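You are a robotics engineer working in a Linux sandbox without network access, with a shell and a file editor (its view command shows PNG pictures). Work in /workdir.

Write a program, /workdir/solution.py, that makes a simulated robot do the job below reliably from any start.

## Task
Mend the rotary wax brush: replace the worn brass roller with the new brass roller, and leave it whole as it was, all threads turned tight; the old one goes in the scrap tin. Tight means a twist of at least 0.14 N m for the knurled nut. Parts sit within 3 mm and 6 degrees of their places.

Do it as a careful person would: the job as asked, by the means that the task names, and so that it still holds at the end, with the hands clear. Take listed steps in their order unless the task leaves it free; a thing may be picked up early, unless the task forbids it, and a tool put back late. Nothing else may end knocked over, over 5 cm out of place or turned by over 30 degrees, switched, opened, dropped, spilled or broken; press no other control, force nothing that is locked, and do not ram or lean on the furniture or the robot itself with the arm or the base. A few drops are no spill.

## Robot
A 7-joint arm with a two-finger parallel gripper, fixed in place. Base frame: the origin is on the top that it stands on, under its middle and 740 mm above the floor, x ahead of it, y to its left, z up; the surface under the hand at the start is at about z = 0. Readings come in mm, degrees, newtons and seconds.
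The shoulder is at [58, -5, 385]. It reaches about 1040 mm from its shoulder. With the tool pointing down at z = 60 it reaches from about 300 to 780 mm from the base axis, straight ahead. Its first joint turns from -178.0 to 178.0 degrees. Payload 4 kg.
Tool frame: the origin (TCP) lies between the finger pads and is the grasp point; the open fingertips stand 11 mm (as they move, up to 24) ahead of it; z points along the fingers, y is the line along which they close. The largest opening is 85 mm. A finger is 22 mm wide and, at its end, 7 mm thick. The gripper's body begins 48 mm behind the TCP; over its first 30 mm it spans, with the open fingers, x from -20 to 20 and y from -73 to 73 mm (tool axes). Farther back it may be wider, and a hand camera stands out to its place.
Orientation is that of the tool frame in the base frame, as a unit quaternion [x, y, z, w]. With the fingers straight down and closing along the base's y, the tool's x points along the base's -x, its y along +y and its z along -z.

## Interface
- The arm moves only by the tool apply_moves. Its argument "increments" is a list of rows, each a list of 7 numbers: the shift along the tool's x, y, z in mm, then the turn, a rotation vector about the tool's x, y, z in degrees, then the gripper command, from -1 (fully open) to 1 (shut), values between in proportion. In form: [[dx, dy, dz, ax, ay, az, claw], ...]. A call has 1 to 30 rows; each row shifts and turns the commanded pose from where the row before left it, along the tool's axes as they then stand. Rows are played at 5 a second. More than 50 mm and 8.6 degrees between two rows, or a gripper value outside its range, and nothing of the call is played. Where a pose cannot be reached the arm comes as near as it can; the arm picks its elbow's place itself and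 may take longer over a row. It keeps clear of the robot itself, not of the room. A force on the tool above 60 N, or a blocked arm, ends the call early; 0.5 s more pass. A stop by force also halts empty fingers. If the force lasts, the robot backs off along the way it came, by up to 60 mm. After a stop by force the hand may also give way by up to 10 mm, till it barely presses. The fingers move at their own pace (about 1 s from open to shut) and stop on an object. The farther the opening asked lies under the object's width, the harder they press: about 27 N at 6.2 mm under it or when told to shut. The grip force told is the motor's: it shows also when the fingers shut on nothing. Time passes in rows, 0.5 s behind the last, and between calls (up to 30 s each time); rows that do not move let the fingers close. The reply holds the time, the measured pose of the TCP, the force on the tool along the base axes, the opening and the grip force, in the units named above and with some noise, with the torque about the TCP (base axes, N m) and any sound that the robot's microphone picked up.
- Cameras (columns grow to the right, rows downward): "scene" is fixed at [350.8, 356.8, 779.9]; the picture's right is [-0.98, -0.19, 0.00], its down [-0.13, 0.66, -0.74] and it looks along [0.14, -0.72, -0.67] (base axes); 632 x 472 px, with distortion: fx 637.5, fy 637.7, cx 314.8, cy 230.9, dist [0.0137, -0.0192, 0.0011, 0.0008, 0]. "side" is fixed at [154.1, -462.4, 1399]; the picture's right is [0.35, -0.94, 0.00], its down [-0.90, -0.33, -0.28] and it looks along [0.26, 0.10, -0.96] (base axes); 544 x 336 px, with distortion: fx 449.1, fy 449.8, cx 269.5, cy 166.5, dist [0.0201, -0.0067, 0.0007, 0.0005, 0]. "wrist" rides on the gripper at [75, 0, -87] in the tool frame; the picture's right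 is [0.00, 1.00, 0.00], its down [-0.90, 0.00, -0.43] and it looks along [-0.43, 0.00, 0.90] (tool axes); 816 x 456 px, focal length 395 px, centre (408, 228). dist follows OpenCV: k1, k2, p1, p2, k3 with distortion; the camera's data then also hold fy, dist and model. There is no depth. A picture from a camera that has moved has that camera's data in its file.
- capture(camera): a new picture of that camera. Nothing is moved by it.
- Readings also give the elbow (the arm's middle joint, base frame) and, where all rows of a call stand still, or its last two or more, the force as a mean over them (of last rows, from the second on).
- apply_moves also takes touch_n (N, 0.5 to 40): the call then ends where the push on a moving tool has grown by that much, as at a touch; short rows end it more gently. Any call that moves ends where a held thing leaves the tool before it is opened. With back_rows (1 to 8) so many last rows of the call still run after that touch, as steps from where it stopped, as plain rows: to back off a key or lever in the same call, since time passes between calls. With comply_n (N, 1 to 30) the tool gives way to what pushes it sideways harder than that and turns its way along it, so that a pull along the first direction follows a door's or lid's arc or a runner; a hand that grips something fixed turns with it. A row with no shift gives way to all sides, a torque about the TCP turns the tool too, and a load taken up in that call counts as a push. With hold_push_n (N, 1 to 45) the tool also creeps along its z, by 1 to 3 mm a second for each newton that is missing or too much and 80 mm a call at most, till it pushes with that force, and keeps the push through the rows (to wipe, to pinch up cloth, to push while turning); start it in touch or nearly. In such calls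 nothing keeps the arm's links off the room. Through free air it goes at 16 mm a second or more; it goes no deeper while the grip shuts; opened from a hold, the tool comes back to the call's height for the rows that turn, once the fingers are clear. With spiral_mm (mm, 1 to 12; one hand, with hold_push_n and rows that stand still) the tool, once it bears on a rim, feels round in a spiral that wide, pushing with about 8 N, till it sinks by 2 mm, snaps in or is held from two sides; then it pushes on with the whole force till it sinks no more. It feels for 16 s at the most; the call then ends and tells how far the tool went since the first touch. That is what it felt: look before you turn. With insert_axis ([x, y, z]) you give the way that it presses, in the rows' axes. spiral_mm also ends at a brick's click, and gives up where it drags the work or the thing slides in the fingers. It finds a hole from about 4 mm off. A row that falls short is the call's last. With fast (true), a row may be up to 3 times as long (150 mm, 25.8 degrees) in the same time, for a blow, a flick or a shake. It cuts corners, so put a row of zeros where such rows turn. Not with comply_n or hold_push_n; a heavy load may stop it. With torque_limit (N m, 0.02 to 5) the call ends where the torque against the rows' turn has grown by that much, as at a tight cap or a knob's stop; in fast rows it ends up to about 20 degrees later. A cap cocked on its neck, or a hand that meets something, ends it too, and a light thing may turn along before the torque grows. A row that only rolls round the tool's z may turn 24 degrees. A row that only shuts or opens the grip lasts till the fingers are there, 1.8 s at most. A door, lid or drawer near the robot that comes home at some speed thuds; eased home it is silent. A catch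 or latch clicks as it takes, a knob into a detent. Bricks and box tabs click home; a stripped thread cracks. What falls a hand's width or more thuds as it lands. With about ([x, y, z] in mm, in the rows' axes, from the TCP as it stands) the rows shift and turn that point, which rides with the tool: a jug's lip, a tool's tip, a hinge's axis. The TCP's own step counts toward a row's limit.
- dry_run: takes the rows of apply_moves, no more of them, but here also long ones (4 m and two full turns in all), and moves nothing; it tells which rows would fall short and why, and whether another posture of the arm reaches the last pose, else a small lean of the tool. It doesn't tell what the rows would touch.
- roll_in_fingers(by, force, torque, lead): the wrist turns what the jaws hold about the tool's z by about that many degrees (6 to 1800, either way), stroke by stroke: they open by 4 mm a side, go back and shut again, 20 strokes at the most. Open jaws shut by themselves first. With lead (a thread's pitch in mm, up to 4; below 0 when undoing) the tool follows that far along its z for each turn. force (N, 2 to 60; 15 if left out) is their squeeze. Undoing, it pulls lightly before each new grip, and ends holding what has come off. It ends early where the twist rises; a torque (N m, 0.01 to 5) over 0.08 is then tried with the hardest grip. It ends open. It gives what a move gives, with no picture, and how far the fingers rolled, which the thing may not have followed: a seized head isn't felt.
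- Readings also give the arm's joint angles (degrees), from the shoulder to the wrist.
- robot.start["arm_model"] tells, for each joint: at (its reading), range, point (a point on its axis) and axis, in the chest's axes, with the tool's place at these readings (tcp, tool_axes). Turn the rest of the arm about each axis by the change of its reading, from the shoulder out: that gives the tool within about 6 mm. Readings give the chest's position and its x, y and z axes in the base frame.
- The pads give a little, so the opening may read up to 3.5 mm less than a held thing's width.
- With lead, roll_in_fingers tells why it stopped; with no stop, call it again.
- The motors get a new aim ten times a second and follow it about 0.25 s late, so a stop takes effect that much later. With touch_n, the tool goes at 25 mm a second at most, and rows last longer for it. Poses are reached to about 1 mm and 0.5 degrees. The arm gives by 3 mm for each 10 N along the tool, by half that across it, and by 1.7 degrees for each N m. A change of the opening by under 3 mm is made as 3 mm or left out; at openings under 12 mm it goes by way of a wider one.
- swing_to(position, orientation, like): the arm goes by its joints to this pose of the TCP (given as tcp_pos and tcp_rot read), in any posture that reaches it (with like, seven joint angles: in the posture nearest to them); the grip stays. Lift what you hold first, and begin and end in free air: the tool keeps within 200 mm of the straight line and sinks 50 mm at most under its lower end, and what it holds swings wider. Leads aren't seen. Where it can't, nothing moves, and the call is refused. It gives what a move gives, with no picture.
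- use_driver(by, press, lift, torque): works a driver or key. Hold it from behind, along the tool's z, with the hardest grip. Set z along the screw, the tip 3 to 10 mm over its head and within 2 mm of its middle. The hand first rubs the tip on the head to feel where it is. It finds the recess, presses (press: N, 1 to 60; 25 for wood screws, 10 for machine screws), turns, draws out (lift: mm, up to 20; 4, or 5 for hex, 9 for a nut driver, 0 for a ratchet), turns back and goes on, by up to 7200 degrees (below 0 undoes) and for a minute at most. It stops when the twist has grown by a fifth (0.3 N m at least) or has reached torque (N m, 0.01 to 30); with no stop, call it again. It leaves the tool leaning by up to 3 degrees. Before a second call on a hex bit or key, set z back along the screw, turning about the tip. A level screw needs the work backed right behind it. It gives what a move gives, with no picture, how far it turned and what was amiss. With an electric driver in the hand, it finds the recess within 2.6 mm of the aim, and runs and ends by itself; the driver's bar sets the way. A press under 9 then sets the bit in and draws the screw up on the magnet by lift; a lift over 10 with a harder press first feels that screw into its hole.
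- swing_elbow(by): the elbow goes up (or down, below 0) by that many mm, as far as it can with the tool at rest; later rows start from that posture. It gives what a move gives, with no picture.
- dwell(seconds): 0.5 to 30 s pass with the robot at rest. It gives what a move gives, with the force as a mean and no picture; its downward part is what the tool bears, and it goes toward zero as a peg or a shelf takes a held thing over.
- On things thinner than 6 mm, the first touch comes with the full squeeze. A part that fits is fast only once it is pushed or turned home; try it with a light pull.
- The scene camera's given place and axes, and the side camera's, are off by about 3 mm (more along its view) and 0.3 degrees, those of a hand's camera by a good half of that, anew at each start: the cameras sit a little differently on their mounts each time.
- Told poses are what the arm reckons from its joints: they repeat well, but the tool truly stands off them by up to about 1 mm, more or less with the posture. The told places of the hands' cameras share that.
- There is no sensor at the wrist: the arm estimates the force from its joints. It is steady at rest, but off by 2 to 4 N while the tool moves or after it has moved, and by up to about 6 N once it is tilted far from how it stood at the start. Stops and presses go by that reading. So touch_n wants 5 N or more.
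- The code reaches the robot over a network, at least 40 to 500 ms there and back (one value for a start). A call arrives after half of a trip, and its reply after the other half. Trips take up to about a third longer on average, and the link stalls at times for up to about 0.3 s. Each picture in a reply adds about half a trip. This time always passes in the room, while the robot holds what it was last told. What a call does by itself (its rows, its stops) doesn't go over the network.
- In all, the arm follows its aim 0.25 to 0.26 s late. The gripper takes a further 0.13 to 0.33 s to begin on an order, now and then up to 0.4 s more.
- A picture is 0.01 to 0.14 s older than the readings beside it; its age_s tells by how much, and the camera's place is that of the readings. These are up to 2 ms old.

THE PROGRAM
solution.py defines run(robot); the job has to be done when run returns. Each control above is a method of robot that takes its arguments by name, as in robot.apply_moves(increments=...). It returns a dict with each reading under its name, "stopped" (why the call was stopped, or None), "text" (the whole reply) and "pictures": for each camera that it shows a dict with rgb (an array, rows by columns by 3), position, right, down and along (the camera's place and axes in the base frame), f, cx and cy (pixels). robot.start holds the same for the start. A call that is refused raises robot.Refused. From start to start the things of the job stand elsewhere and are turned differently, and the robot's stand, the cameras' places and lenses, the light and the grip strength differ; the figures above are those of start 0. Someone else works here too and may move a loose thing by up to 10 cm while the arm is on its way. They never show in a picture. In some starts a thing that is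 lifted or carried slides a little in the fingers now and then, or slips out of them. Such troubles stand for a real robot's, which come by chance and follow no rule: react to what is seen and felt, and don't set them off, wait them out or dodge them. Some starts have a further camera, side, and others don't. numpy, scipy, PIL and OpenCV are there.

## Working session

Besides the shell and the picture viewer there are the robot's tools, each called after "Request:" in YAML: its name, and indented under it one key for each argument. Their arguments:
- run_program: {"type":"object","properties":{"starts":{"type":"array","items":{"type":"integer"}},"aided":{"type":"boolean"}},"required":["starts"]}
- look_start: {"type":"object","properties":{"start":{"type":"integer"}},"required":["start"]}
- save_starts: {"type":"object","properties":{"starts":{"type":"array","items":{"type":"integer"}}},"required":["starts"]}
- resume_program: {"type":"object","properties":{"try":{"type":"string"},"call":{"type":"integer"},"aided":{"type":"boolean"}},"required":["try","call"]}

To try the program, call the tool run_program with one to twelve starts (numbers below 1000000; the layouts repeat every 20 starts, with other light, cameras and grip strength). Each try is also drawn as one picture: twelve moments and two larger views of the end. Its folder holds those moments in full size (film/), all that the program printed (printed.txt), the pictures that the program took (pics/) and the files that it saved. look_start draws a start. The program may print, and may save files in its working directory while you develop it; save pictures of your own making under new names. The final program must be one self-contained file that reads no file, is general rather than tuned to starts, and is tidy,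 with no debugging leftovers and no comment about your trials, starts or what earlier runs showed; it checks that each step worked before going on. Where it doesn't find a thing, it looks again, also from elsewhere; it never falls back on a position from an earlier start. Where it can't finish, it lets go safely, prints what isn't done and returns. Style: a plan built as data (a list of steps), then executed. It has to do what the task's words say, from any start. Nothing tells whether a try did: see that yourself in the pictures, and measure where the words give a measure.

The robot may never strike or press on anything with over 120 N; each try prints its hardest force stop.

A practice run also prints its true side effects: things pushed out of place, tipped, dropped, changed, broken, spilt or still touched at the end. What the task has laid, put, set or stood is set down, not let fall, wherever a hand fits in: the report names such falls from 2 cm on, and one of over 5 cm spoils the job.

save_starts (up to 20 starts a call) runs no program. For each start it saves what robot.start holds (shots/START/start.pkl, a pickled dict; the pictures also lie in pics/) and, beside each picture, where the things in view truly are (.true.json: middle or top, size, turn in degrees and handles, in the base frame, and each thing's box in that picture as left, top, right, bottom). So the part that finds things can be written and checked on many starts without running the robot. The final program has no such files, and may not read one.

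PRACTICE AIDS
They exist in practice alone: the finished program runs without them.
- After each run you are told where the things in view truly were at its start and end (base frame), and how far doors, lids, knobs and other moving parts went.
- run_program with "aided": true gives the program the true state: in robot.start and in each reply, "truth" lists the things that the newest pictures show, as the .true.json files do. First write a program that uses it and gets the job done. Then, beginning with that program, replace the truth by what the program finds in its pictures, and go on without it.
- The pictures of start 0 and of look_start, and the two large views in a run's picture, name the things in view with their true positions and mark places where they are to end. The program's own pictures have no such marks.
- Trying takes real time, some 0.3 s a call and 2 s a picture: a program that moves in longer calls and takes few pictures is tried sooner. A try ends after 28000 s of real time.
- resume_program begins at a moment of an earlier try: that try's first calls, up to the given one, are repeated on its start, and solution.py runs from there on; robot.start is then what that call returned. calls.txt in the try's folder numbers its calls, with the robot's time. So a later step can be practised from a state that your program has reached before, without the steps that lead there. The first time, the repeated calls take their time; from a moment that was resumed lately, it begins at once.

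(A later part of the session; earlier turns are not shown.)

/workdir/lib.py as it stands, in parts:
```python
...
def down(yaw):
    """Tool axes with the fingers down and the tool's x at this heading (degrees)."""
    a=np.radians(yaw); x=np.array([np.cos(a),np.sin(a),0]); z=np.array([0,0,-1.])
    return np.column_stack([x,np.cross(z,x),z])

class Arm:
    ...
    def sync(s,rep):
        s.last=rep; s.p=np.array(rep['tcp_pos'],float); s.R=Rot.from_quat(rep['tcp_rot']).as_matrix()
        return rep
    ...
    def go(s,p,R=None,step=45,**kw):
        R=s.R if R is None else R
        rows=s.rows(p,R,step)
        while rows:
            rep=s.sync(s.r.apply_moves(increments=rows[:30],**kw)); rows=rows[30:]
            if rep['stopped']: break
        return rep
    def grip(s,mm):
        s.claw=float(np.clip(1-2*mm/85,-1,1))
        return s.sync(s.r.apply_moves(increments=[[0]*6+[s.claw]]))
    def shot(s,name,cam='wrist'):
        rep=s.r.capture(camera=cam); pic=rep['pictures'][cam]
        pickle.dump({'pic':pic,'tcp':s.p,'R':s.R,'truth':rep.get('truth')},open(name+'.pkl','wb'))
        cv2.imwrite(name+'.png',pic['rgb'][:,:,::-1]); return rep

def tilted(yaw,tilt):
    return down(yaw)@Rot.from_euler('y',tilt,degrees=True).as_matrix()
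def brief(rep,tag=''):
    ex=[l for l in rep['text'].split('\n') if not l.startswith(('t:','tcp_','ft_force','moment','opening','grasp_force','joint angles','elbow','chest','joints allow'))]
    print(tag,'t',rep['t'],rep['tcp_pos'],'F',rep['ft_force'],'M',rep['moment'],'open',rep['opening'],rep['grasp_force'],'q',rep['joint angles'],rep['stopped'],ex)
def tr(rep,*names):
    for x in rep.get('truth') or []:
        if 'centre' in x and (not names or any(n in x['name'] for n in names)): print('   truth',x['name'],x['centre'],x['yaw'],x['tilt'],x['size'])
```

View /workdir/m.png

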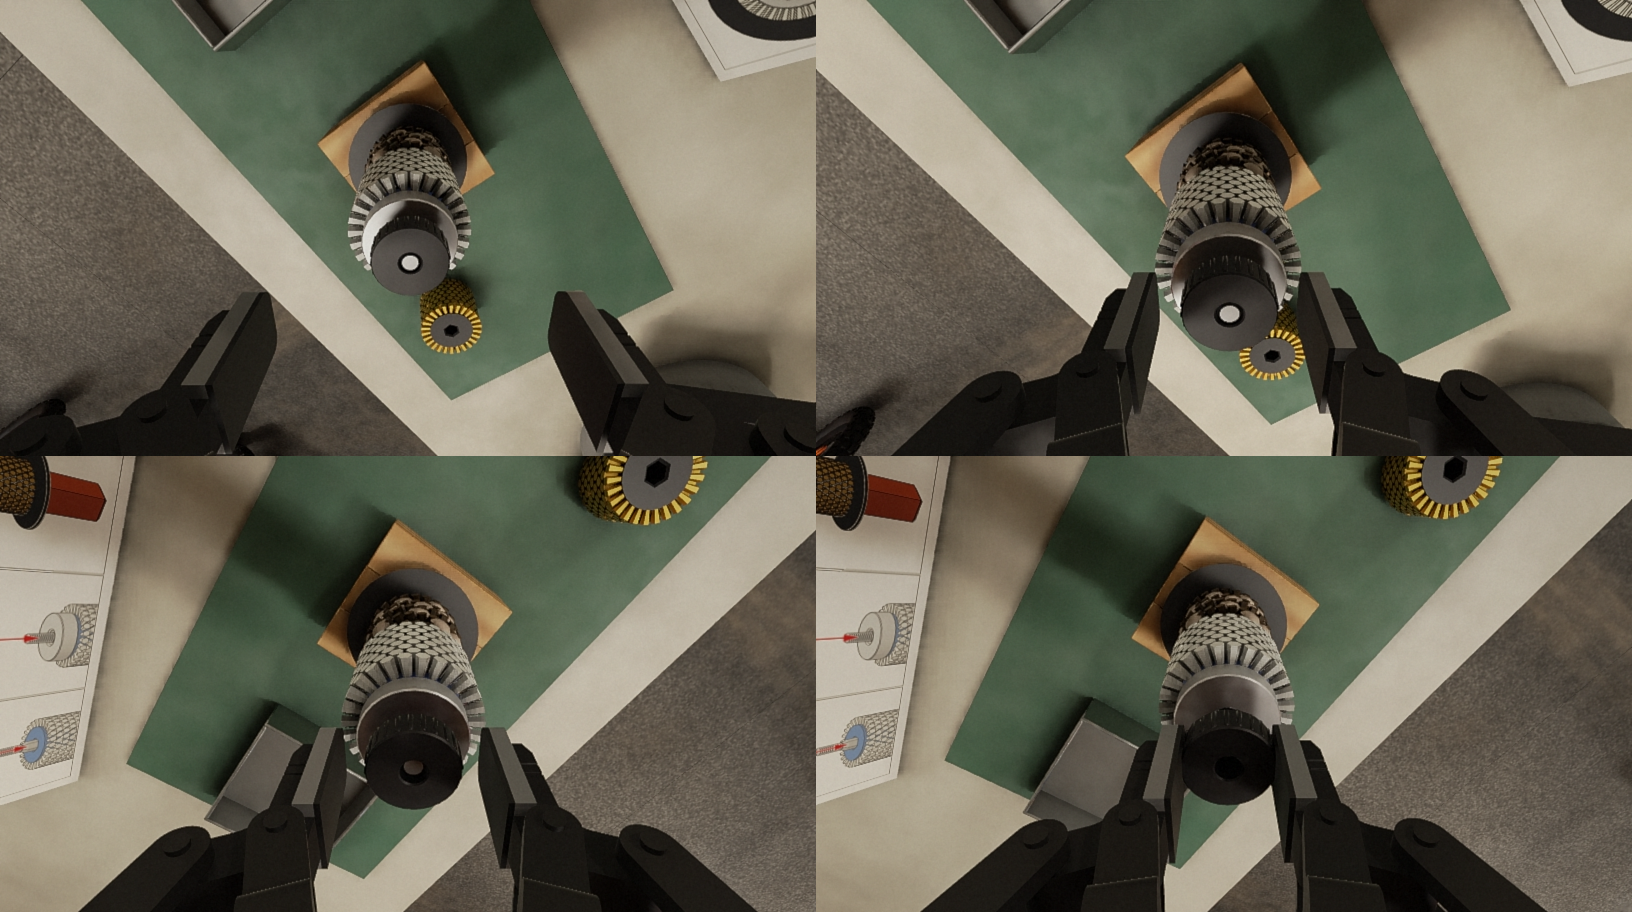

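View /workdir/runs/003_start6/film.png

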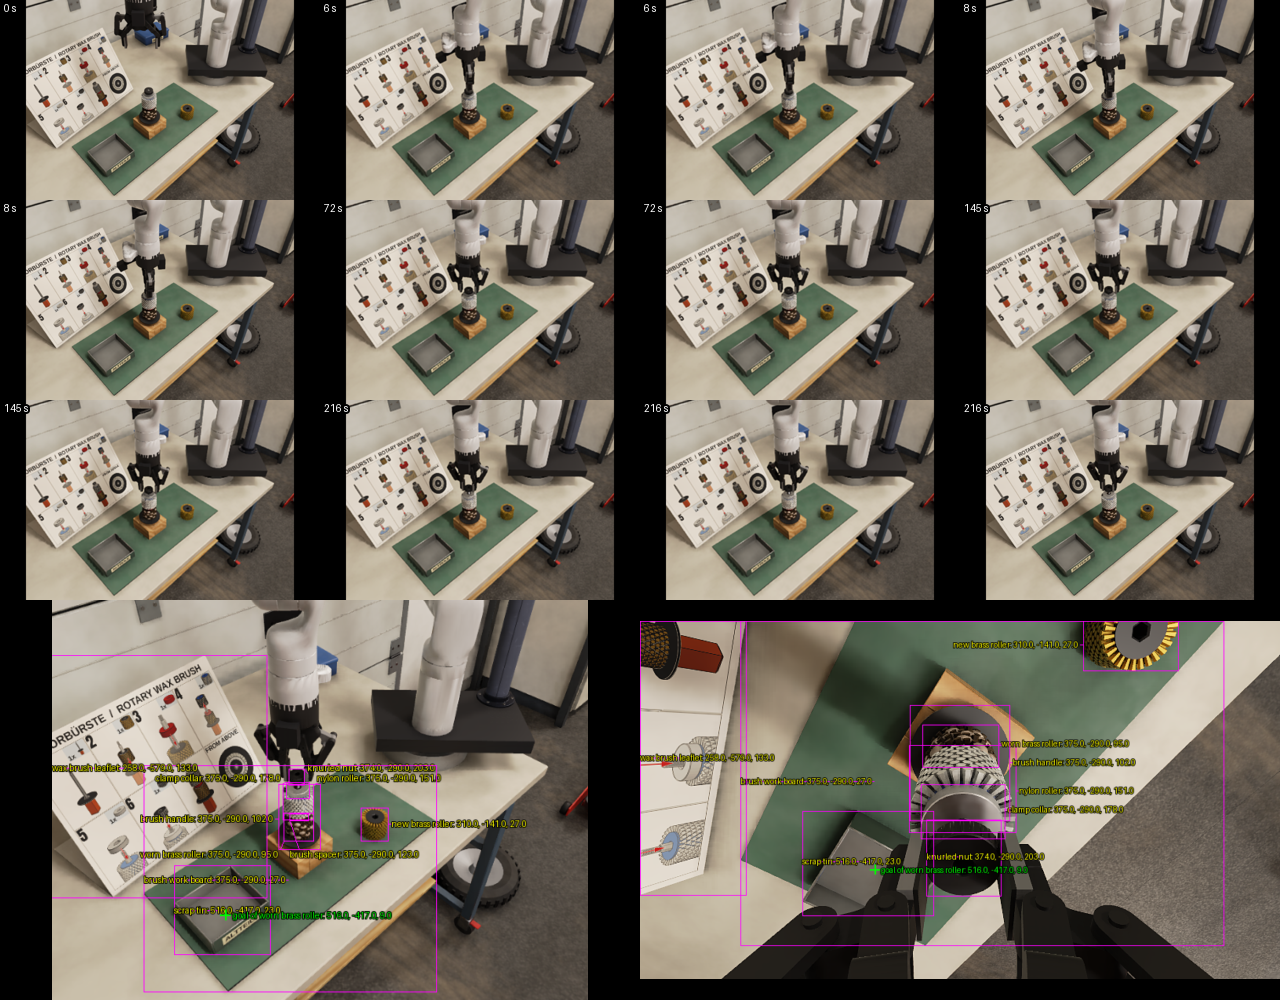

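```bash
cd /workdir; cat > e3.py <<'E'
def tip(w): return 11+np.sqrt(57.5**2-(w/2-5.5)**2)-44
def run(robot):
    A=Arm(robot); A.claw=1.0
    c=np.array([374.77,-289.91]); a=135
    ex=np.array([np.cos(np.radians(a)),np.sin(np.radians(a))]); ey=np.array([-ex[1],ex[0]])
    def at(u,v,z): return np.array([*(c+u*ex+v*ey),z])
    brief(A.go(A.p+[0,0,40],step=10)); tr(A.shot('nut_held'),'nut')
    psi=-135
    R=down(psi)
    brief(A.sync(robot.swing_to(position=at(0,0,290).tolist(),orientation=Rot.from_matrix(R).as_quat().tolist(),like=[-38,25,0,100,0,55,-97])),'swing')
    tr(A.shot('nut_held2'),'nut')
    def park(u,v,z,w,name):
        brief(A.go(at(u,v,A.p[2]),R)); brief(A.go(at(u,v,z+12),R,step=30))
        brief(A.go(at(u,v,z-5),R,step=2,touch_n=6),'touch'); tr(A.shot(name+'_down'),name)
        brief(A.grip(w+16)); A.shot(name+'_rel')
        brief(A.go(A.p+[0,0,40],R)); tr(A.shot(name+'_above'),name)
        brief(A.go(at(u,v,280),R))
    park(-85,-95,5+222.1-195.5,30,'nut')
    brief(A.go(at(0,0,240),R)); A.shot('collar_on')
    brief(A.grip(56)); z=173+1.5+tip(40)
    brief(A.go(at(0,0,z),R,step=10)); A.shot('collar_pre')
    brief(A.grip(34)); A.shot('collar_grip')
    for k in range(3): brief(A.go(at(0,0,z+12*(k+1)),R,step=4),'lift')
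    tr(A.shot('collar_held'),'collar','nylon','handle')
    brief(A.go(at(0,0,280),R))
    park(0,-100,z-168,40,'collar')
    brief(A.go(at(0,0,230),R)); A.shot('nylon_on')
    brief(A.grip(75)); z=170
    brief(A.go(at(0,0,z),R,step=10)); A.shot('nylon_pre')
    brief(A.grip(48)); A.shot('nylon_grip')
    for k in range(6): brief(A.go(at(0,0,z+14*(k+1)),R,step=4),'lift'); tr(A.shot(f'nylon_l{k}'),'nylon','handle')
    brief(A.go(at(0,0,280),R))
    park(-90,95,z-124,54,'nylon')
    brief(A.go(at(0,0,230),R)); A.shot('spacer_on'); A.shot('spacer_on_s','scene')
    brief(A.go(at(0,-25,180),tilted(psi,40))); A.shot('spacer_t'); A.shot('spacer_t_s','scene')
E
cat lib.py e3.py > solution.py
```

```text
(no output)
```

Request:
resume_program:
  try: "003_start6"
  call: 14
  aided: true

```text
start 6: the program ran to its end; ended at 297 s after 69 calls; force stops 1, the hardest at 67 N; side effects: none; picture: runs/004_start6/film.png
truly, at the start (base frame, mm): new brass roller middle [310.0, -141.0, 27.0], turned 145.0 degrees; brush spacer middle [375.0, -290.0, 123.0], turned 135.0 degrees; nylon roller middle [375.0, -290.0, 151.0], turned 135.0 degrees; clamp collar middle [375.0, -290.0, 178.0], turned 135.0 degrees; knurled nut middle [375.0, -290.0, 191.0], turned 135.0 degrees; worn brass roller middle [375.0, -290.0, 95.0], turned 135.0 degrees; scrap tin top [516.0, -417.0, 9.0], turned 135.0 degrees; brush handle middle [375.0, -290.0, 102.0], turned 135.0 degrees; brush work board middle [375.0, -290.0, 27.0], turned 135.0 degrees; scrap tin middle [516.0, -417.0, 23.0], turned 135.0 degrees; wax brush leaflet middle [258.0, -579.0, 133.0], turned 144.0 degrees
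truly, at the end (base frame, mm): new brass roller middle [310.0, -141.0, 27.0], turned 145.0 degrees; brush spacer middle [375.0, -290.0, 123.0], turned 133.0 degrees; nylon roller middle [372.0, -420.0, 27.0], turned 134.0 degrees; clamp collar middle [447.0, -234.0, 10.0], turned 133.0 degrees; knurled nut middle [502.0, -283.0, 13.0], turned -103.0 degrees; worn brass roller middle [375.0, -290.0, 95.0], turned 133.0 degrees; scrap tin top [516.0, -417.0, 9.0], turned 135.0 degrees; brush handle middle [375.0, -290.0, 102.0], turned 135.0 degrees; brush work board middle [375.0, -290.0, 27.0], turned 135.0 degrees; scrap tin middle [516.0, -417.0, 23.0], turned 135.0 degrees; wax brush leaflet middle [258.0, -579.0, 133.0], turned 144.0 degrees
.0]
   truth brush handle [375.0, -290.0, 102.0] 135.0 0 [80.0, 80.0, 193.0]
lift t 279.5 [374.3, -289.2, 254.3] F [0.9, 1.0, 0.3] M [-0.14, 0.07, -0.17] open 54.1 25.6 q [-37.9, 25.8, 7.2, 103.8, -4.5, 50.5, -88.0] None ['stops so far: 1, the hardest at 67 N']
   truth nylon roller [374.0, -289.0, 235.0] 133.0 1 [54.0, 54.0, 44.0]
   truth brush handle [375.0, -290.0, 102.0] 135.0 0 [80.0, 80.0, 193.0]
 t 280.5 [375.0, -290.0, 279.8] F [0.0, 1.7, 0.3] M [-0.22, 0.11, -0.11] open 54.1 24.9 q [-37.3, 23.9, 7.7, 101.1, -3.8, 55.4, -88.2] None ['stops so far: 1, the hardest at 67 N']
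 t 281.9 [371.2, -421.0, 279.7] F [0.2, 0.1, 0.5] M [-0.06, 0.13, -0.05] open 54.1 25.0 q [-48.8, 35.0, 8.0, 81.7, -4.8, 63.6, -77.7] None ['stops so far: 1, the hardest at 67 N']
 t 284.1 [372.0, -421.4, 58.4] F [1.0, 0.6, 0.9] M [-0.12, 0.23, -0.01] open 54.1 25.5 q [-50.6, 54.9, 5.2, 90.6, -7.9, 34.7, -74.6] None ['stops so far: 1, the hardest at 67 N']
touch t 286.6 [371.8, -420.6, 46.5] F [0.9, 0.6, 0.9] M [-0.05, 0.29, 0.01] open 54.1 25.2 q [-50.4, 56.3, 5.4, 90.3, -8.2, 33.8, -74.6] stopped in row 9: the force on the tool changed by as much as was asked; the commanded pose now lies on the row's line, as far along as the tool got ['stops so far: 1, the hardest at 67 N', "stopped in row 9: the force on the tool changed by as much as was asked; the commanded pose now lies on the row's line, as far along as the tool got"]
   truth nylon roller [372.0, -420.0, 27.0] 134.0 0 [54.0, 54.0, 44.0]
 t 287.9 [371.8, -420.6, 46.4] F [1.0, 0.3, 0.8] M [-0.08, 0.29, 0.01] open 70.7 0.1 q [-50.4, 56.3, 5.4, 90.3, -8.2, 33.8, -74.6] None ['mean force: [1.01, 0.35, 0.81]', 'stops so far: 1, the hardest at 67 N']
 t 288.9 [371.1, -420.0, 86.7] F [-0.6, 1.1, 1.5] M [-0.15, -0.14, -0.05] open 70.7 0.1 q [-49.9, 51.8, 6.3, 90.7, -8.2, 38.0, -75.0] None ['stops so far: 1, the hardest at 67 N']
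   truth nylon roller [372.0, -420.0, 27.0] 134.0 0 [54.0, 54.0, 44.0]
 t 291.5 [371.8, -420.3, 278.8] F [0.3, -0.9, 2.6] M [0.23, 0.06, -0.01] open 70.7 0.0 q [-48.2, 35.1, 8.6, 81.7, -5.2, 63.6, -77.2] None ['stops so far: 1, the hardest at 67 N']
 t 293.6 [374.5, -290.8, 231.2] F [-0.7, 0.6, 1.3] M [-0.14, -0.09, -0.07] open 70.7 0.0 q [-37.1, 28.2, 8.5, 105.1, -5.9, 47.1, -86.3] None ['stops so far: 1, the hardest at 67 N']
 t 296.6 [392.1, -271.4, 179.6] F [-0.9, 0.8, 1.0] M [-0.09, -0.27, 0.16] open 70.7 0.1 q [1.2, 49.2, 26.8, 98.0, 19.4, 55.9, -128.6] None ['stops so far: 1, the hardest at 67 N']
```

```bash
cd /workdir; cut -c1-260 runs/004_start6/printed.txt | head -70; ls runs/004_start6; cat > mont.py <<'E'
import sys,cv2,numpy as np
def mont(files,cols=3,crop=None,scale=1,out='/workdir/m.png'):
    ims=[]
    for f in files:
        a=cv2.imread(f) if isinstance(f,str) else f
        if crop: a=a[crop[1]:crop[3],crop[0]:crop[2]]
        a=cv2.resize(a,None,fx=scale,fy=scale,interpolation=cv2.INTER_CUBIC)
        if isinstance(f,str): cv2.putText(a,f.split('/')[-1][:-4],(4,16),0,.55,(0,255,255),1)
        ims.append(a)
    h=max(i.shape[0] for i in ims); w=max(i.shape[1] for i in ims)
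    ims=[cv2.copyMakeBorder(i,0,h-i.shape[0],0,w-i.shape[1],0) for i in ims]
    while len(ims)%cols: ims.append(np.zeros_like(ims[0]))
    cv2.imwrite(out,np.vstack([np.hstack(ims[i:i+cols]) for i in range(0,len(ims),cols)]))
E
python3 -c "
from mont import *
d='runs/004_start6/'
mont([d+n+'.png' for n in 'nut_held2 nut_above collar_on collar_grip collar_held collar_above nylon_on nylon_grip nylon_l5 nylon_above spacer_on spacer_t'.split()],4,(290,130,530,400),2)"
```

```text
 t 217.7 [374.9, -289.8, 262.6] F [0.6, -0.3, 1.8] M [0.06, 0.05, -0.23] open 29.6 44.0 q [-85.0, 47.1, -72.7, 101.0, 47.8, 69.6, 168.6] None []
   truth knurled nut [374.0, -290.0, 244.0] -158.0 1 [30.0, 30.0, 15.0]
swing t 231.7 [374.6, -290.0, 289.8] F [-0.4, 1.2, 0.8] M [-0.31, 0.02, -0.12] open 29.6 43.4 q [-41.0, 23.1, 2.6, 100.2, -1.2, 56.8, -91.1] None []
   truth knurled nut [374.0, -290.0, 271.0] -103.0 0 [30.0, 30.0, 15.0]
 t 233.1 [502.5, -282.1, 290.0] F [-0.5, 1.1, 1.0] M [-0.23, -0.07, -0.02] open 29.6 43.7 q [-31.7, 34.8, 1.6, 79.8, -0.9, 65.6, -101.7] None []
 t 235.5 [503.3, -284.1, 43.5] F [-0.8, 0.0, 1.1] M [-0.08, -0.12, 0.02] open 29.6 43.8 q [-31.6, 56.7, 2.0, 89.9, -2.8, 33.1, -100.1] None []
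touch t 238.0 [502.3, -282.8, 31.2] F [-0.8, 0.4, 2.0] M [-0.22, -0.06, 0.13] open 29.6 43.9 q [-31.9, 58.1, 1.7, 89.7, -3.2, 32.2, -99.5] stopped in row 9: the force on the tool changed by as much as was asked; the commanded pose now lies on the row's line, a
   truth knurled nut [502.0, -283.0, 13.0] -103.0 0 [30.0, 30.0, 15.0]
 t 239.6 [502.3, -282.8, 31.1] F [-0.7, 0.1, 1.6] M [-0.22, -0.07, 0.13] open 46.3 0.0 q [-31.9, 58.1, 1.7, 89.7, -3.2, 32.2, -99.5] None ['mean force: [-0.67, 0.24, 1.61]']
 t 240.6 [502.5, -283.1, 71.0] F [-1.0, 0.1, 0.4] M [0.03, -0.19, -0.05] open 46.3 0.1 q [-31.6, 53.6, 2.2, 90.2, -3.5, 36.1, -99.3] None []
   truth knurled nut [502.0, -283.0, 13.0] -103.0 0 [30.0, 30.0, 15.0]
 t 242.4 [502.9, -281.3, 281.0] F [-0.8, 0.6, 0.6] M [-0.1, -0.08, 0.02] open 46.3 0.1 q [-29.8, 35.1, 4.2, 81.1, -2.2, 63.9, -100.3] None []
 t 243.8 [374.4, -289.5, 239.8] F [-0.4, 0.5, 2.7] M [-0.02, -0.12, 0.02] open 46.3 0.1 q [-40.1, 27.4, 3.8, 104.3, -2.4, 48.6, -90.0] None []
 t 245.1 [374.7, -289.4, 239.6] F [-0.2, 0.3, 2.5] M [0.01, -0.11, 0.03] open 56.4 0.0 q [-40.0, 27.4, 3.9, 104.2, -2.3, 48.7, -90.1] None ['mean force: [-0.27, 0.41, 2.43]']
 t 246.7 [375.0, -289.8, 196.1] F [-0.4, 1.6, 1.1] M [-0.16, -0.1, 0.03] open 56.4 0.0 q [-40.4, 31.7, 3.8, 107.2, -3.4, 41.3, -88.9] None []
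 t 248.8 [374.9, -289.7, 196.6] F [-0.5, 1.8, 1.4] M [-0.18, -0.09, 0.02] open 40.0 24.8 q [-40.4, 31.6, 3.8, 107.2, -3.4, 41.3, -88.9] None ['mean force: [-0.45, 1.64, 1.25]']
lift t 250.6 [374.8, -290.2, 209.2] F [-0.9, 1.4, -0.9] M [-0.18, -0.13, -0.18] open 40.0 25.2 q [-39.8, 30.2, 4.3, 106.8, -3.1, 42.8, -89.3] None []
lift t 251.8 [374.5, -290.3, 221.2] F [-0.5, 1.2, 0.3] M [-0.23, 0.02, -0.16] open 40.0 24.8 q [-39.6, 29.1, 4.5, 105.7, -3.0, 45.4, -89.4] None []
lift t 253.0 [375.4, -289.9, 233.7] F [-0.2, 1.0, 0.1] M [-0.24, 0.03, -0.13] open 40.0 25.3 q [-39.4, 28.0, 4.7, 104.8, -2.9, 47.4, -89.5] None []
   truth nylon roller [375.0, -290.0, 151.0] 136.0 0 [54.0, 54.0, 44.0]
   truth clamp collar [375.0, -290.0, 215.0] 136.0 0 [40.0, 40.0, 10.0]
   truth brush handle [375.0, -290.0, 102.0] 136.0 0 [80.0, 80.0, 193.0]
 t 254.2 [374.4, -289.7, 279.5] F [0.0, 0.5, 0.9] M [-0.07, -0.01, -0.19] open 40.0 25.0 q [-40.4, 23.8, 3.3, 101.2, -1.6, 55.1, -90.8] None []
 t 255.5 [445.6, -218.2, 279.6] F [0.6, 0.6, 0.9] M [-0.15, 0.0, -0.06] open 40.0 25.1 q [-28.4, 25.6, 2.2, 98.2, -1.7, 56.2, -103.3] None []
 t 257.9 [448.2, -232.0, 81.1] F [-1.2, -0.2, 3.7] M [-0.16, -0.06, -0.07] open 40.0 24.9 q [-18.6, 47.7, 11.5, 106.2, -3.7, 26.9, -108.4] stopped in row 8: the force on the tool passed its limit at 67 N (the readings are from after the stop); the commanded po
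touch t 259.2 [448.3, -231.6, 81.3] F [-0.4, 1.6, 3.9] M [-0.41, 0.17, -0.07] open 40.0 25.1 q [-18.7, 47.7, 11.5, 106.1, -3.9, 27.1, -108.1] stopped in row 3: the force on the tool changed by as much as was asked; the commanded pose now lies on the row's line
   truth clamp collar [447.0, -233.0, 63.0] 133.0 7 [40.0, 40.0, 10.0]
 t 260.6 [448.8, -231.3, 81.9] F [-1.1, 2.1, 4.6] M [-0.51, 0.08, -0.1] open 56.4 0.0 q [-19.0, 47.5, 11.2, 106.3, -3.9, 26.7, -107.7] None ['mean force: [-0.91, 1.88, 4.22]', 'stops so far: 1, the hardest at 67 N']
 t 261.7 [447.0, -232.1, 120.8] F [0.0, 0.8, 0.8] M [-0.08, -0.01, -0.09] open 56.4 0.0 q [-29.0, 42.3, 3.8, 105.4, -5.9, 32.6, -98.4] None ['stops so far: 1, the hardest at 67 N']
   truth clamp collar [447.0, -234.0, 10.0] 133.0 0 [40.0, 40.0, 10.0]
 t 263.3 [446.1, -219.3, 280.9] F [-0.8, 0.5, 1.2] M [-0.24, -0.17, -0.03] open 56.4 0.1 q [-26.0, 25.6, 5.6, 98.0, -3.1, 56.6, -102.0] None ['stops so far: 1, the hardest at 67 N']
 t 264.5 [373.5, -291.0, 228.3] F [0.3, -1.4, 0.5] M [0.15, 0.15, 0.06] open 56.4 0.1 q [-38.2, 28.4, 6.9, 105.3, -4.7, 46.7, -87.3] None ['stops so far: 1, the hardest at 67 N']
 t 265.9 [374.3, -289.9, 229.1] F [0.5, -0.6, 0.6] M [-0.02, 0.09, 0.06] open 75.7 0.1 q [-37.8, 28.3, 7.0, 105.4, -4.5, 46.6, -87.6] None ['mean force: [0.45, -0.48, 0.69]', 'stops so far: 1, the hardest at 67 N']
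 t 267.7 [374.9, -289.8, 170.0] F [0.8, 1.1, 1.2] M [-0.11, 0.07, 0.0] open 75.7 0.1 q [-38.1, 34.7, 6.8, 108.5, -6.2, 37.3, -86.7] None ['stops so far: 1, the hardest at 67 N']
 t 270.0 [375.0, -289.8, 170.4] F [1.0, 1.0, 1.4] M [-0.09, 0.08, 0.02] open 54.1 25.4 q [-38.0, 34.6, 6.8, 108.5, -6.2, 37.4, -86.7] None ['mean force: [0.83, 1.0, 1.26]', 'stops so far: 1, the hardest at 67 N']
lift t 271.6 [375.2, -289.9, 184.2] F [0.6, 0.8, -0.4] M [-0.13, 0.22, -0.06] open 54.1 25.0 q [-39.2, 32.9, 5.5, 108.1, -5.2, 39.0, -87.0] None ['stops so far: 1, the hardest at 67 N']
   truth nylon roller [375.0, -290.0, 165.0] 134.0 1 [54.0, 54.0, 44.0]
   truth brush handle [375.0, -290.0, 102.0] 135.0 0 [80.0, 80.0, 193.0]
lift t 273.2 [374.7, -290.3, 198.8] F [0.1, 0.5, 0.7] M [-0.07, -0.07, -0.13] open 54.1 25.5 q [-38.6, 31.5, 6.1, 107.0, -4.7, 41.9, -87.5] None ['stops so far: 1, the hardest at 67 N']
   truth nylon roller [374.0, -290.0, 179.0] 134.0 0 [54.0, 54.0, 44.0]
   truth brush handle [375.0, -290.0, 102.0] 135.0 0 [80.0, 80.0, 193.0]
lift t 274.8 [374.7, -289.8, 211.7] F [-0.6, 0.4, 0.9] M [-0.05, -0.21, -0.23] open 54.1 25.2 q [-38.2, 30.1, 6.5, 106.3, -4.7, 44.0, -88.0] None ['stops so far: 1, the hardest at 67 N']
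   truth nylon roller [375.0, -290.0, 192.0] 133.0 0 [54.0, 54.0, 44.0]
   truth brush handle [375.0, -290.0, 102.0] 135.0 0 [80.0, 80.0, 193.0]
lift t 276.4 [374.4, -289.4, 225.7] F [-0.3, -0.6, 0.9] M [0.08, -0.03, -0.21] open 54.1 25.0 q [-38.1, 28.6, 6.7, 105.6, -4.4, 46.2, -87.7] None ['stops so far: 1, the hardest at 67 N']
   truth nylon roller [374.0, -289.0, 206.0] 134.0 0 [54.0, 54.0, 44.0]
   truth brush handle [375.0, -290.0, 102.0] 135.0 0 [80.0, 80.0, 193.0]
lift t 277.9 [375.4, -290.4, 239.9] F [-0.1, 0.6, 0.1] M [-0.17, -0.07, -0.11] open 54.1 25.5 q [-37.4, 27.2, 7.2, 104.7, -4.0, 48.2, -88.3] None ['stops so far: 1, the hardest at 67 N']
   truth nylon roller [375.0, -290.0, 221.0] 134.0 1 [54.0, 54.0, 44.0]
   truth brush handle [375.0, -290.0, 102.0] 135.0 0 [80.0, 80.0, 193.0]
lift t 279.5 [374.3, -289.2, 254.3] F [0.9, 1.0, 0.3] M [-0.14, 0.07, -0.17] open 54.1 25.6 q [-37.9, 25.8, 7.2, 103.8, -4.5, 50.5, -88.0] None ['stops so far: 1, the hardest at 67 N']
   truth nylon roller [374.0, -289.0, 235.0] 133.0 1 [54.0, 54.0, 44.0]
   truth brush handle [375.0, -290.0, 102.0] 135.0 0 [80.0, 80.0, 193.0]
 t 280.5 [375.0, -290.0, 279.8] F [0.0, 1.7, 0.3] M [-0.22, 0.11, -0.11] open 54.1 24.9 q [-37.3, 23.9, 7.7, 101.1, -3.8, 55.4, -88.2] None ['stops so far: 1, the hardest at 67 N']
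 t 281.9 [371.2, -421.0, 279.7] F [0.2, 0.1, 0.5] M [-0.06, 0.13, -0.05] open 54.1 25.0 q [-48.8, 35.0, 8.0, 81.7, -4.8, 63.6, -77.7] None ['stops so far: 1, the hardest at 67 N']
 t 284.1 [372.0, -421.4, 58.4] F [1.0, 0.6, 0.9] M [-0.12, 0.23, -0.01] open 54.1 25.5 q [-50.6, 54.9, 5.2, 90.6, -7.9, 34.7, -74.6] None ['stops so far: 1, the hardest at 67 N']
touch t 286.6 [371.8, -420.6, 46.5] F [0.9, 0.6, 0.9] M [-0.05, 0.29, 0.01] open 54.1 25.2 q [-50.4, 56.3, 5.4, 90.3, -8.2, 33.8, -74.6] stopped in row 9: the force on the tool changed by as much as was asked; the commanded pose now lies on the row's line, as 
   truth nylon roller [372.0, -420.0, 27.0] 134.0 0 [54.0, 54.0, 44.0]
 t 287.9 [371.8, -420.6, 46.4] F [1.0, 0.3, 0.8] M [-0.08, 0.29, 0.01] open 70.7 0.1 q [-50.4, 56.3, 5.4, 90.3, -8.2, 33.8, -74.6] None ['mean force: [1.01, 0.35, 0.81]', 'stops so far: 1, the hardest at 67 N']
 t 288.9 [371.1, -420.0, 86.7] F [-0.6, 1.1, 1.5] M [-0.15, -0.14, -0.05] open 70.7 0.1 q [-49.9, 51.8, 6.3, 90.7, -8.2, 38.0, -75.0] None ['stops so far: 1, the hardest at 67 N']
   truth nylon roller [372.0, -420.0, 27.0] 134.0 0 [54.0, 54.0, 44.0]
 t 291.5 [371.8, -420.3, 278.8] F [0.3, -0.9, 2.6] M [0.23, 0.06, -0.01] open 70.7 0.0 q [-48.2, 35.1, 8.6, 81.7, -5.2, 63.6, -77.2] None ['stops so far: 1, the hardest at 67 N']
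 t 293.6 [374.5, -290.8, 231.2] F [-0.7, 0.6, 1.3] M [-0.14, -0.09, -0.07] open 70.7 0.0 q [-37.1, 28.2, 8.5, 105.1, -5.9, 47.1, -86.3] None ['stops so far: 1, the hardest at 67 N']
 t 296.6 [392.1, -271.4, 179.6] F [-0.9, 0.8, 1.0] M [-0.09, -0.27, 0.16] open 70.7 0.1 q [1.2, 49.2, 26.8, 98.0, 19.4, 55.9, -128.6] None ['stops so far: 1, the hardest at 67 N']
calls.txt
collar_above.pkl
collar_above.png
collar_down.pkl
collar_down.png
collar_grip.pkl
collar_grip.png
collar_held.pkl
collar_held.png
collar_on.pkl
collar_on.png
collar_pre.pkl
collar_pre.png
collar_rel.pkl
collar_rel.png
film
film.png
nut_above.pkl
nut_above.png
nut_down.pkl
nut_down.png
nut_held.pkl
nut_held.png
nut_held2.pkl
nut_held2.png
nut_rel.pkl
nut_rel.png
nylon_above.pkl
nylon_above.png
nylon_down.pkl
nylon_down.png
nylon_grip.pkl
nylon_grip.png
nylon_l0.pkl
nylon_l0.png
nylon_l1.pkl
nylon_l1.png
nylon_l2.pkl
nylon_l2.png
nylon_l3.pkl
nylon_l3.png
nylon_l4.pkl
nylon_l4.png
nylon_l5.pkl
nylon_l5.png
nylon_on.pkl
nylon_on.png
nylon_pre.pkl
nylon_pre.png
nylon_rel.pkl
nylon_rel.png
pics
printed.txt
solution.py
spacer_on.pkl
spacer_on.png
spacer_on_s.pkl
spacer_on_s.png
spacer_t.pkl
spacer_t.png
spacer_t_s.pkl
spacer_t_s.png
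```

View /workdir/m.png

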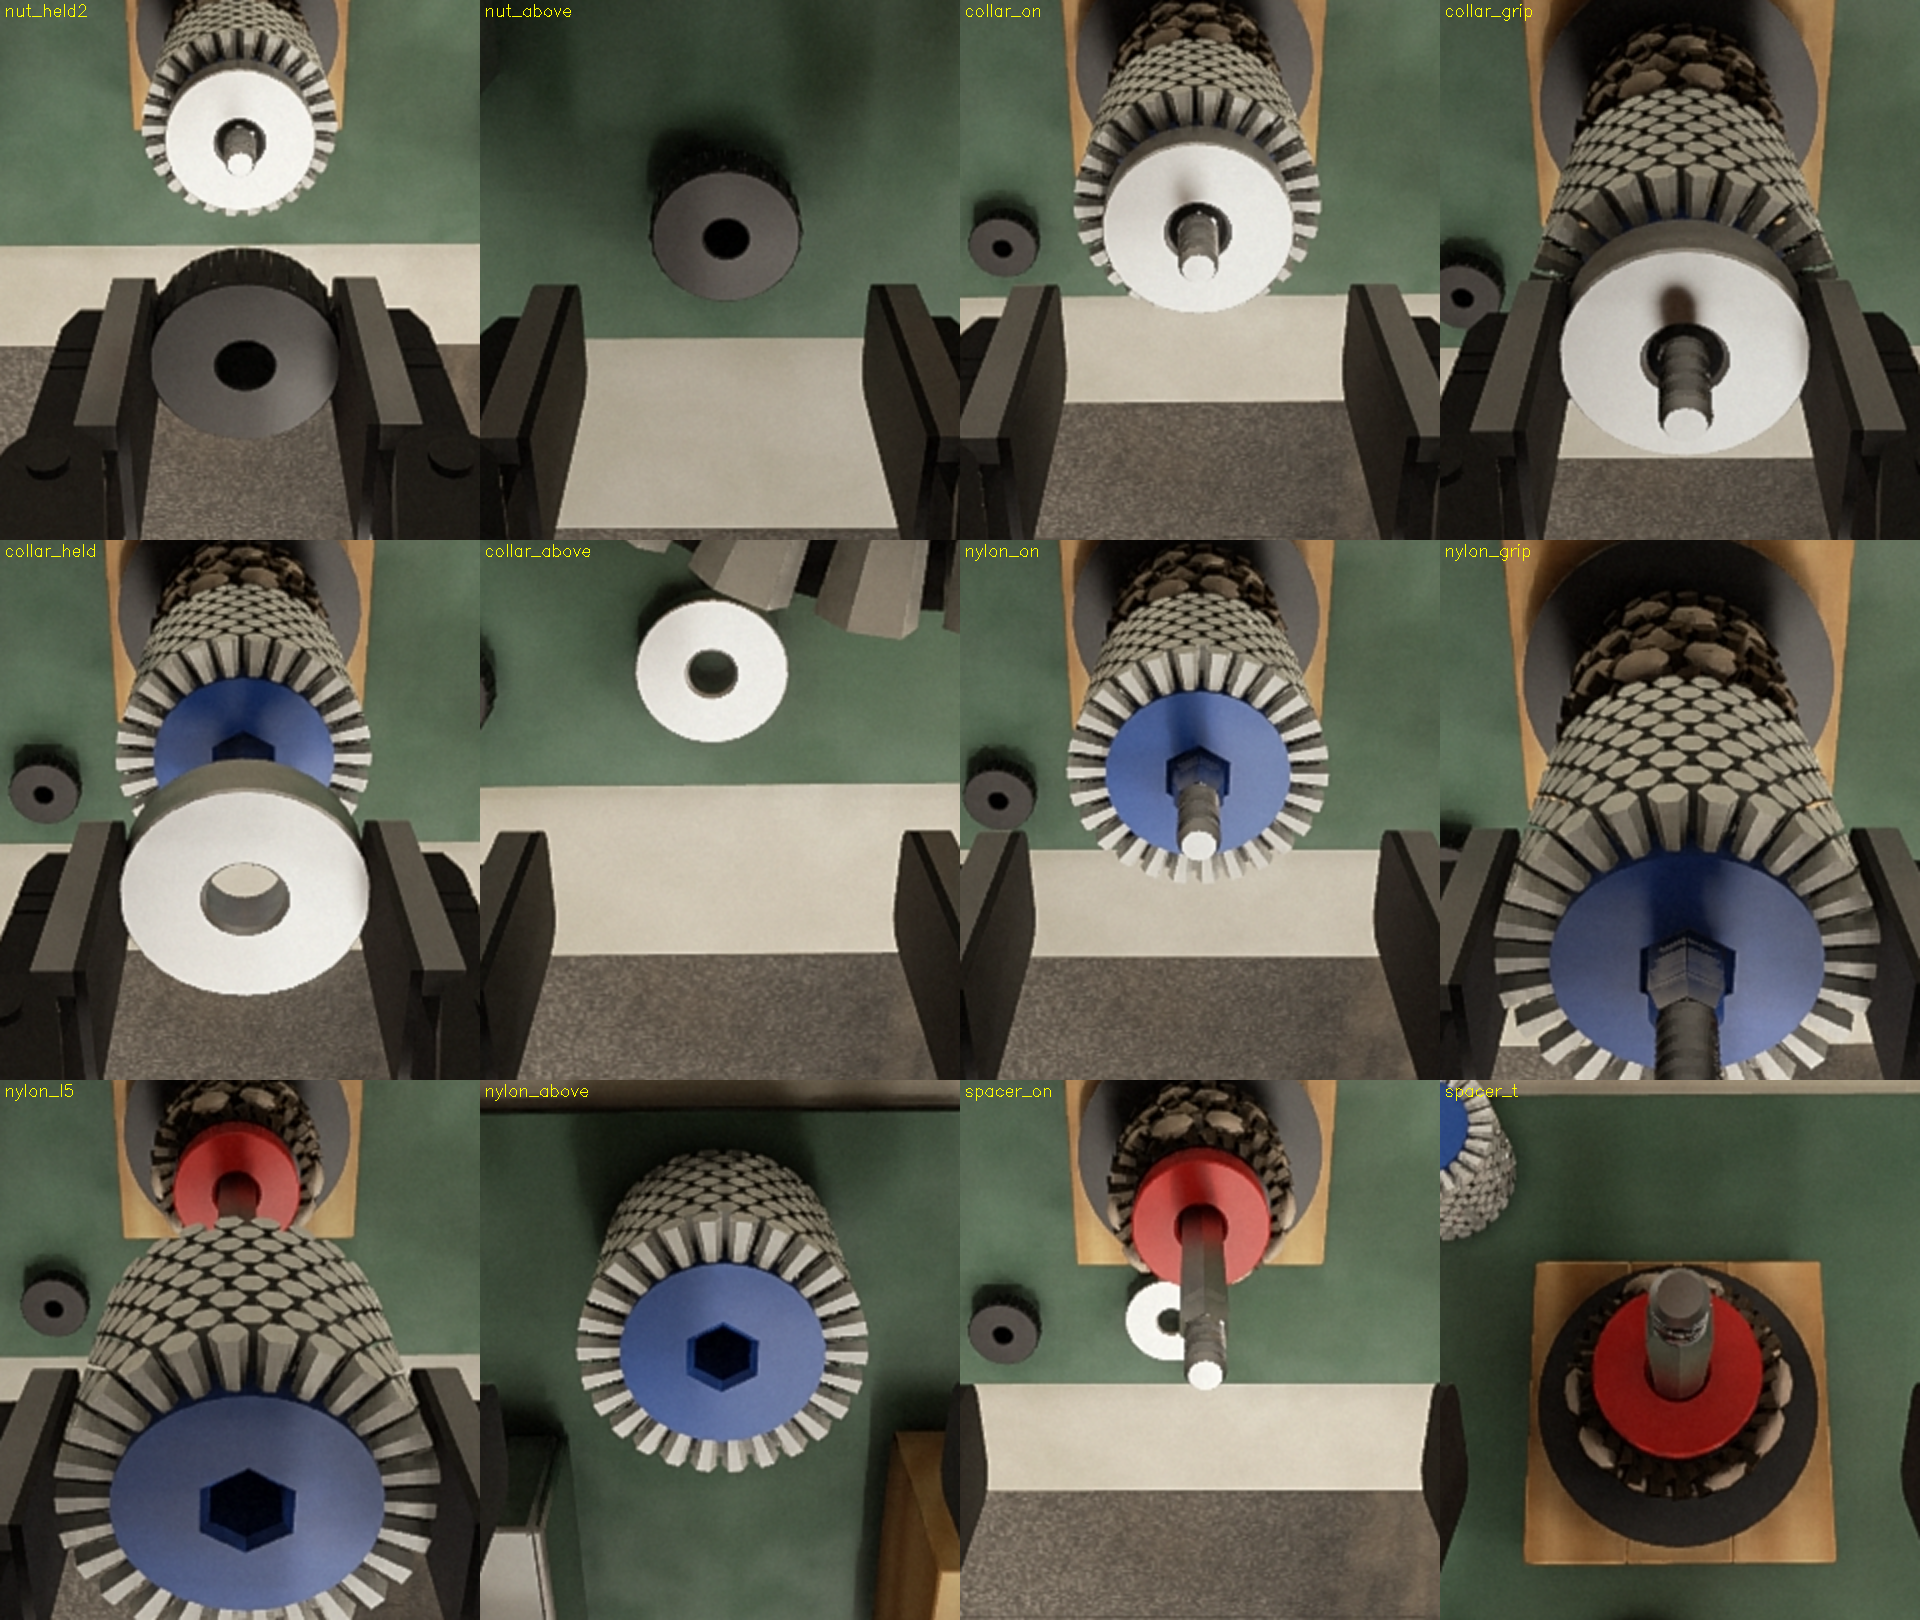

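```bash
cd /workdir; cat > e4.py <<'E'
def tip(w): return 11+np.sqrt(57.5**2-(w/2-5.5)**2)-44
def run(robot):
    A=Arm(robot); A.claw=1-2*70/85
    c=np.array([374.77,-289.91]); a=135
    ex=np.array([np.cos(np.radians(a)),np.sin(np.radians(a))]); ey=np.array([-ex[1],ex[0]])
    def at(u,v,z): return np.array([*(c+u*ex+v*ey),z])
    psi=-135; R=tilted(psi,40)
    A.go(at(0,0,260),R)
    rep=A.sync(robot.swing_to(position=at(0,0,280).tolist(),orientation=Rot.from_matrix(R).as_quat().tolist())); brief(rep)
    cp=at(0,0,280); cR=R.copy()
    def err(tag):
        print(tag,np.round(A.p-cp,2),np.round(Rot.from_matrix(A.R@cR.T).as_rotvec(degrees=True),2),A.last['ft_force'],A.last['moment'],A.last['t'])
    err('swing')
    def mv(d,n,still=0):
        nonlocal cp
        d=np.array(d,float); cp=cp+d
        A.sync(robot.apply_moves(increments=[[*(cR.T@d/n),0,0,0,A.claw]]*n+[[0]*6+[A.claw]]*still)); err(f'{d} {n} {still}')
    mv([0,0,0],2)
    for d,n in [([50,50,0],2),([-50,-50,0],2),([0,0,-50],2),([0,0,30],5),([0,0,-30],15),([.3,0,0],1),([.3,0,0],1),([.3,0,0],1),([-.3,0,0],1),([-.3,0,0],1),([0,.3,0],1),([0,.3,0],1),([0,-.3,0],1),([0,-.3,0],1),([0,0,5],2),([0,0,-5],2),([0,0,-5],2),([0,0,-5],2)]:
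        mv(d,n); mv([0,0,0],3)
    A.shot('t1'); A.shot('t1s','scene'); A.shot('t1d','side')
E
cat lib.py e4.py > solution.py
```

```text
(no output)
```

Request:
resume_program:
  try: "004_start6"
  call: 69
  aided: true

```text
start 6: the program ran to its end; ended at 327 s after 42 calls; force stops 1, the hardest at 67 N; side effects: none; picture: runs/005_start6/film.png
truly, at the start (base frame, mm): new brass roller middle [310.0, -141.0, 27.0], turned 145.0 degrees; brush spacer middle [375.0, -290.0, 123.0], turned 135.0 degrees; nylon roller middle [375.0, -290.0, 151.0], turned 135.0 degrees; clamp collar middle [375.0, -290.0, 178.0], turned 135.0 degrees; knurled nut middle [375.0, -290.0, 191.0], turned 135.0 degrees; worn brass roller middle [375.0, -290.0, 95.0], turned 135.0 degrees; scrap tin top [516.0, -417.0, 9.0], turned 135.0 degrees; brush handle middle [375.0, -290.0, 102.0], turned 135.0 degrees; brush work board middle [375.0, -290.0, 27.0], turned 135.0 degrees; scrap tin middle [516.0, -417.0, 23.0], turned 135.0 degrees; wax brush leaflet middle [258.0, -579.0, 133.0], turned 144.0 degrees
truly, at the end (base frame, mm): new brass roller middle [310.0, -141.0, 27.0], turned 145.0 degrees; brush spacer middle [375.0, -290.0, 123.0], turned 133.0 degrees; nylon roller middle [300.0, -436.0, 27.0], turned -24.0 degrees; clamp collar middle [447.0, -234.0, 10.0], turned 133.0 degrees; knurled nut middle [502.0, -283.0, 13.0], turned -103.0 degrees; worn brass roller middle [375.0, -290.0, 95.0], turned 133.0 degrees; scrap tin top [516.0, -417.0, 9.0], turned 135.0 degrees; brush handle middle [375.0, -290.0, 102.0], turned 135.0 degrees; brush work board middle [375.0, -290.0, 27.0], turned 135.0 degrees; scrap tin middle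 [516.0, -417.0, 23.0], turned 135.0 degrees; wax brush leaflet middle [258.0, -579.0, 133.0], turned 144.0 degrees
-0.34, 0.31] 300.4
[0. 0. 0.] 3 0 [ 0.03 -0.09  0.3 ] [-0.08 -0.18 -0.04] [-0.9, 0.9, 2.9] [0.15, -0.33, 0.3] 301.6
[0.3 0.  0. ] 1 0 [-0.27 -0.09  0.3 ] [-0.08 -0.18 -0.04] [-1.0, 1.0, 2.7] [0.11, -0.33, 0.32] 302.4
[0. 0. 0.] 3 0 [-0.27 -0.09  0.3 ] [-0.08 -0.18 -0.04] [-0.9, 1.0, 2.8] [0.14, -0.34, 0.31] 303.6
[0.3 0.  0. ] 1 0 [ 0.23 -0.39  0.4 ] [-0.08 -0.18 -0.04] [-1.0, 1.1, 2.5] [0.09, -0.35, 0.29] 304.4
[0. 0. 0.] 3 0 [ 0.23 -0.39  0.4 ] [-0.08 -0.18 -0.04] [-1.1, 1.2, 2.4] [0.09, -0.35, 0.3] 305.6
[-0.3  0.   0. ] 1 0 [ 0.53 -0.39  0.4 ] [-0.08 -0.18 -0.04] [-1.0, 1.2, 2.2] [0.07, -0.35, 0.32] 306.4
[0. 0. 0.] 3 0 [ 0.53 -0.39  0.4 ] [-0.08 -0.18 -0.04] [-1.0, 1.2, 2.2] [0.04, -0.35, 0.29] 307.6
[-0.3  0.   0. ] 1 0 [ 0.13 -0.29  0.2 ] [-0.08 -0.18 -0.04] [-0.9, 1.1, 2.1] [0.07, -0.36, 0.23] 308.4
[0. 0. 0.] 3 0 [ 0.13 -0.19  0.3 ] [-0.08 -0.18 -0.04] [-0.9, 0.9, 2.3] [0.11, -0.37, 0.23] 309.6
[0.  0.3 0. ] 1 0 [-0.17  0.51  0.3 ] [-0.12 -0.08 -0.05] [-0.9, 1.0, 1.9] [0.06, -0.38, 0.27] 310.4
[0. 0. 0.] 3 0 [-0.27  0.41  0.3 ] [ 0.02 -0.14 -0.08] [-0.6, 0.8, 2.0] [0.1, -0.33, 0.25] 311.6
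[0.  0.3 0. ] 1 0 [-0.27  0.11  0.3 ] [ 0.02 -0.14 -0.08] [-0.8, 0.9, 2.0] [0.08, -0.36, 0.25] 312.4
[0. 0. 0.] 3 0 [-0.27  0.11  0.3 ] [ 0.02 -0.14 -0.08] [-0.7, 1.0, 2.0] [0.07, -0.34, 0.24] 313.6
[ 0.  -0.3  0. ] 1 0 [-0.17  0.41  0.3 ] [ 0.02 -0.14 -0.08] [-0.7, 1.0, 2.0] [0.09, -0.34, 0.24] 314.4
[0. 0. 0.] 3 0 [-0.17  0.41  0.3 ] [ 0.02 -0.14 -0.08] [-0.7, 1.0, 1.8] [0.09, -0.34, 0.23] 315.6
[ 0.  -0.3  0. ] 1 0 [-0.27  0.71  0.3 ] [ 0.02 -0.14 -0.08] [-0.7, 1.0, 1.9] [0.08, -0.34, 0.24] 316.4
[0. 0. 0.] 3 0 [-0.27  0.71  0.3 ] [ 0.02 -0.14 -0.08] [-0.8, 1.0, 1.9] [0.08, -0.36, 0.25] 317.6
[0. 0. 5.] 2 0 [0.53 0.01 0.2 ] [ 0.02 -0.14 -0.08] [-1.1, 1.5, 1.2] [-0.07, -0.26, 0.23] 318.7
[0. 0. 0.] 3 0 [0.53 0.01 0.  ] [-0.12 -0.08 -0.05] [-1.0, 1.4, 1.2] [-0.07, -0.26, 0.22] 319.9
[ 0.  0. -5.] 2 0 [0.33 0.11 0.2 ] [-0.12 -0.08 -0.05] [-0.7, 1.4, 1.6] [-0.11, -0.31, 0.4] 320.9
[0. 0. 0.] 3 0 [0.23 0.11 0.3 ] [ 0.02 -0.14 -0.08] [-0.7, 1.5, 1.5] [-0.16, -0.3, 0.41] 322.1
[ 0.  0. -5.] 2 0 [ 0.33 -0.09  0.5 ] [-0.06 -0.06 -0.19] [-0.7, 1.4, 2.1] [-0.01, -0.28, 0.38] 323.1
[0. 0. 0.] 3 0 [ 0.43 -0.09  0.8 ] [-0.08 -0.18 -0.04] [-0.5, 1.4, 1.9] [-0.03, -0.25, 0.36] 324.3
[ 0.  0. -5.] 2 0 [-0.27  0.11 -0.3 ] [-0.06 -0.06 -0.19] [-0.2, 0.4, 1.8] [0.14, -0.17, 0.26] 325.3
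[0. 0. 0.] 3 0 [0.03 0.01 0.  ] [-0.08 -0.18 -0.04] [-0.2, 0.5, 1.7] [0.13, -0.15, 0.29] 326.5
```

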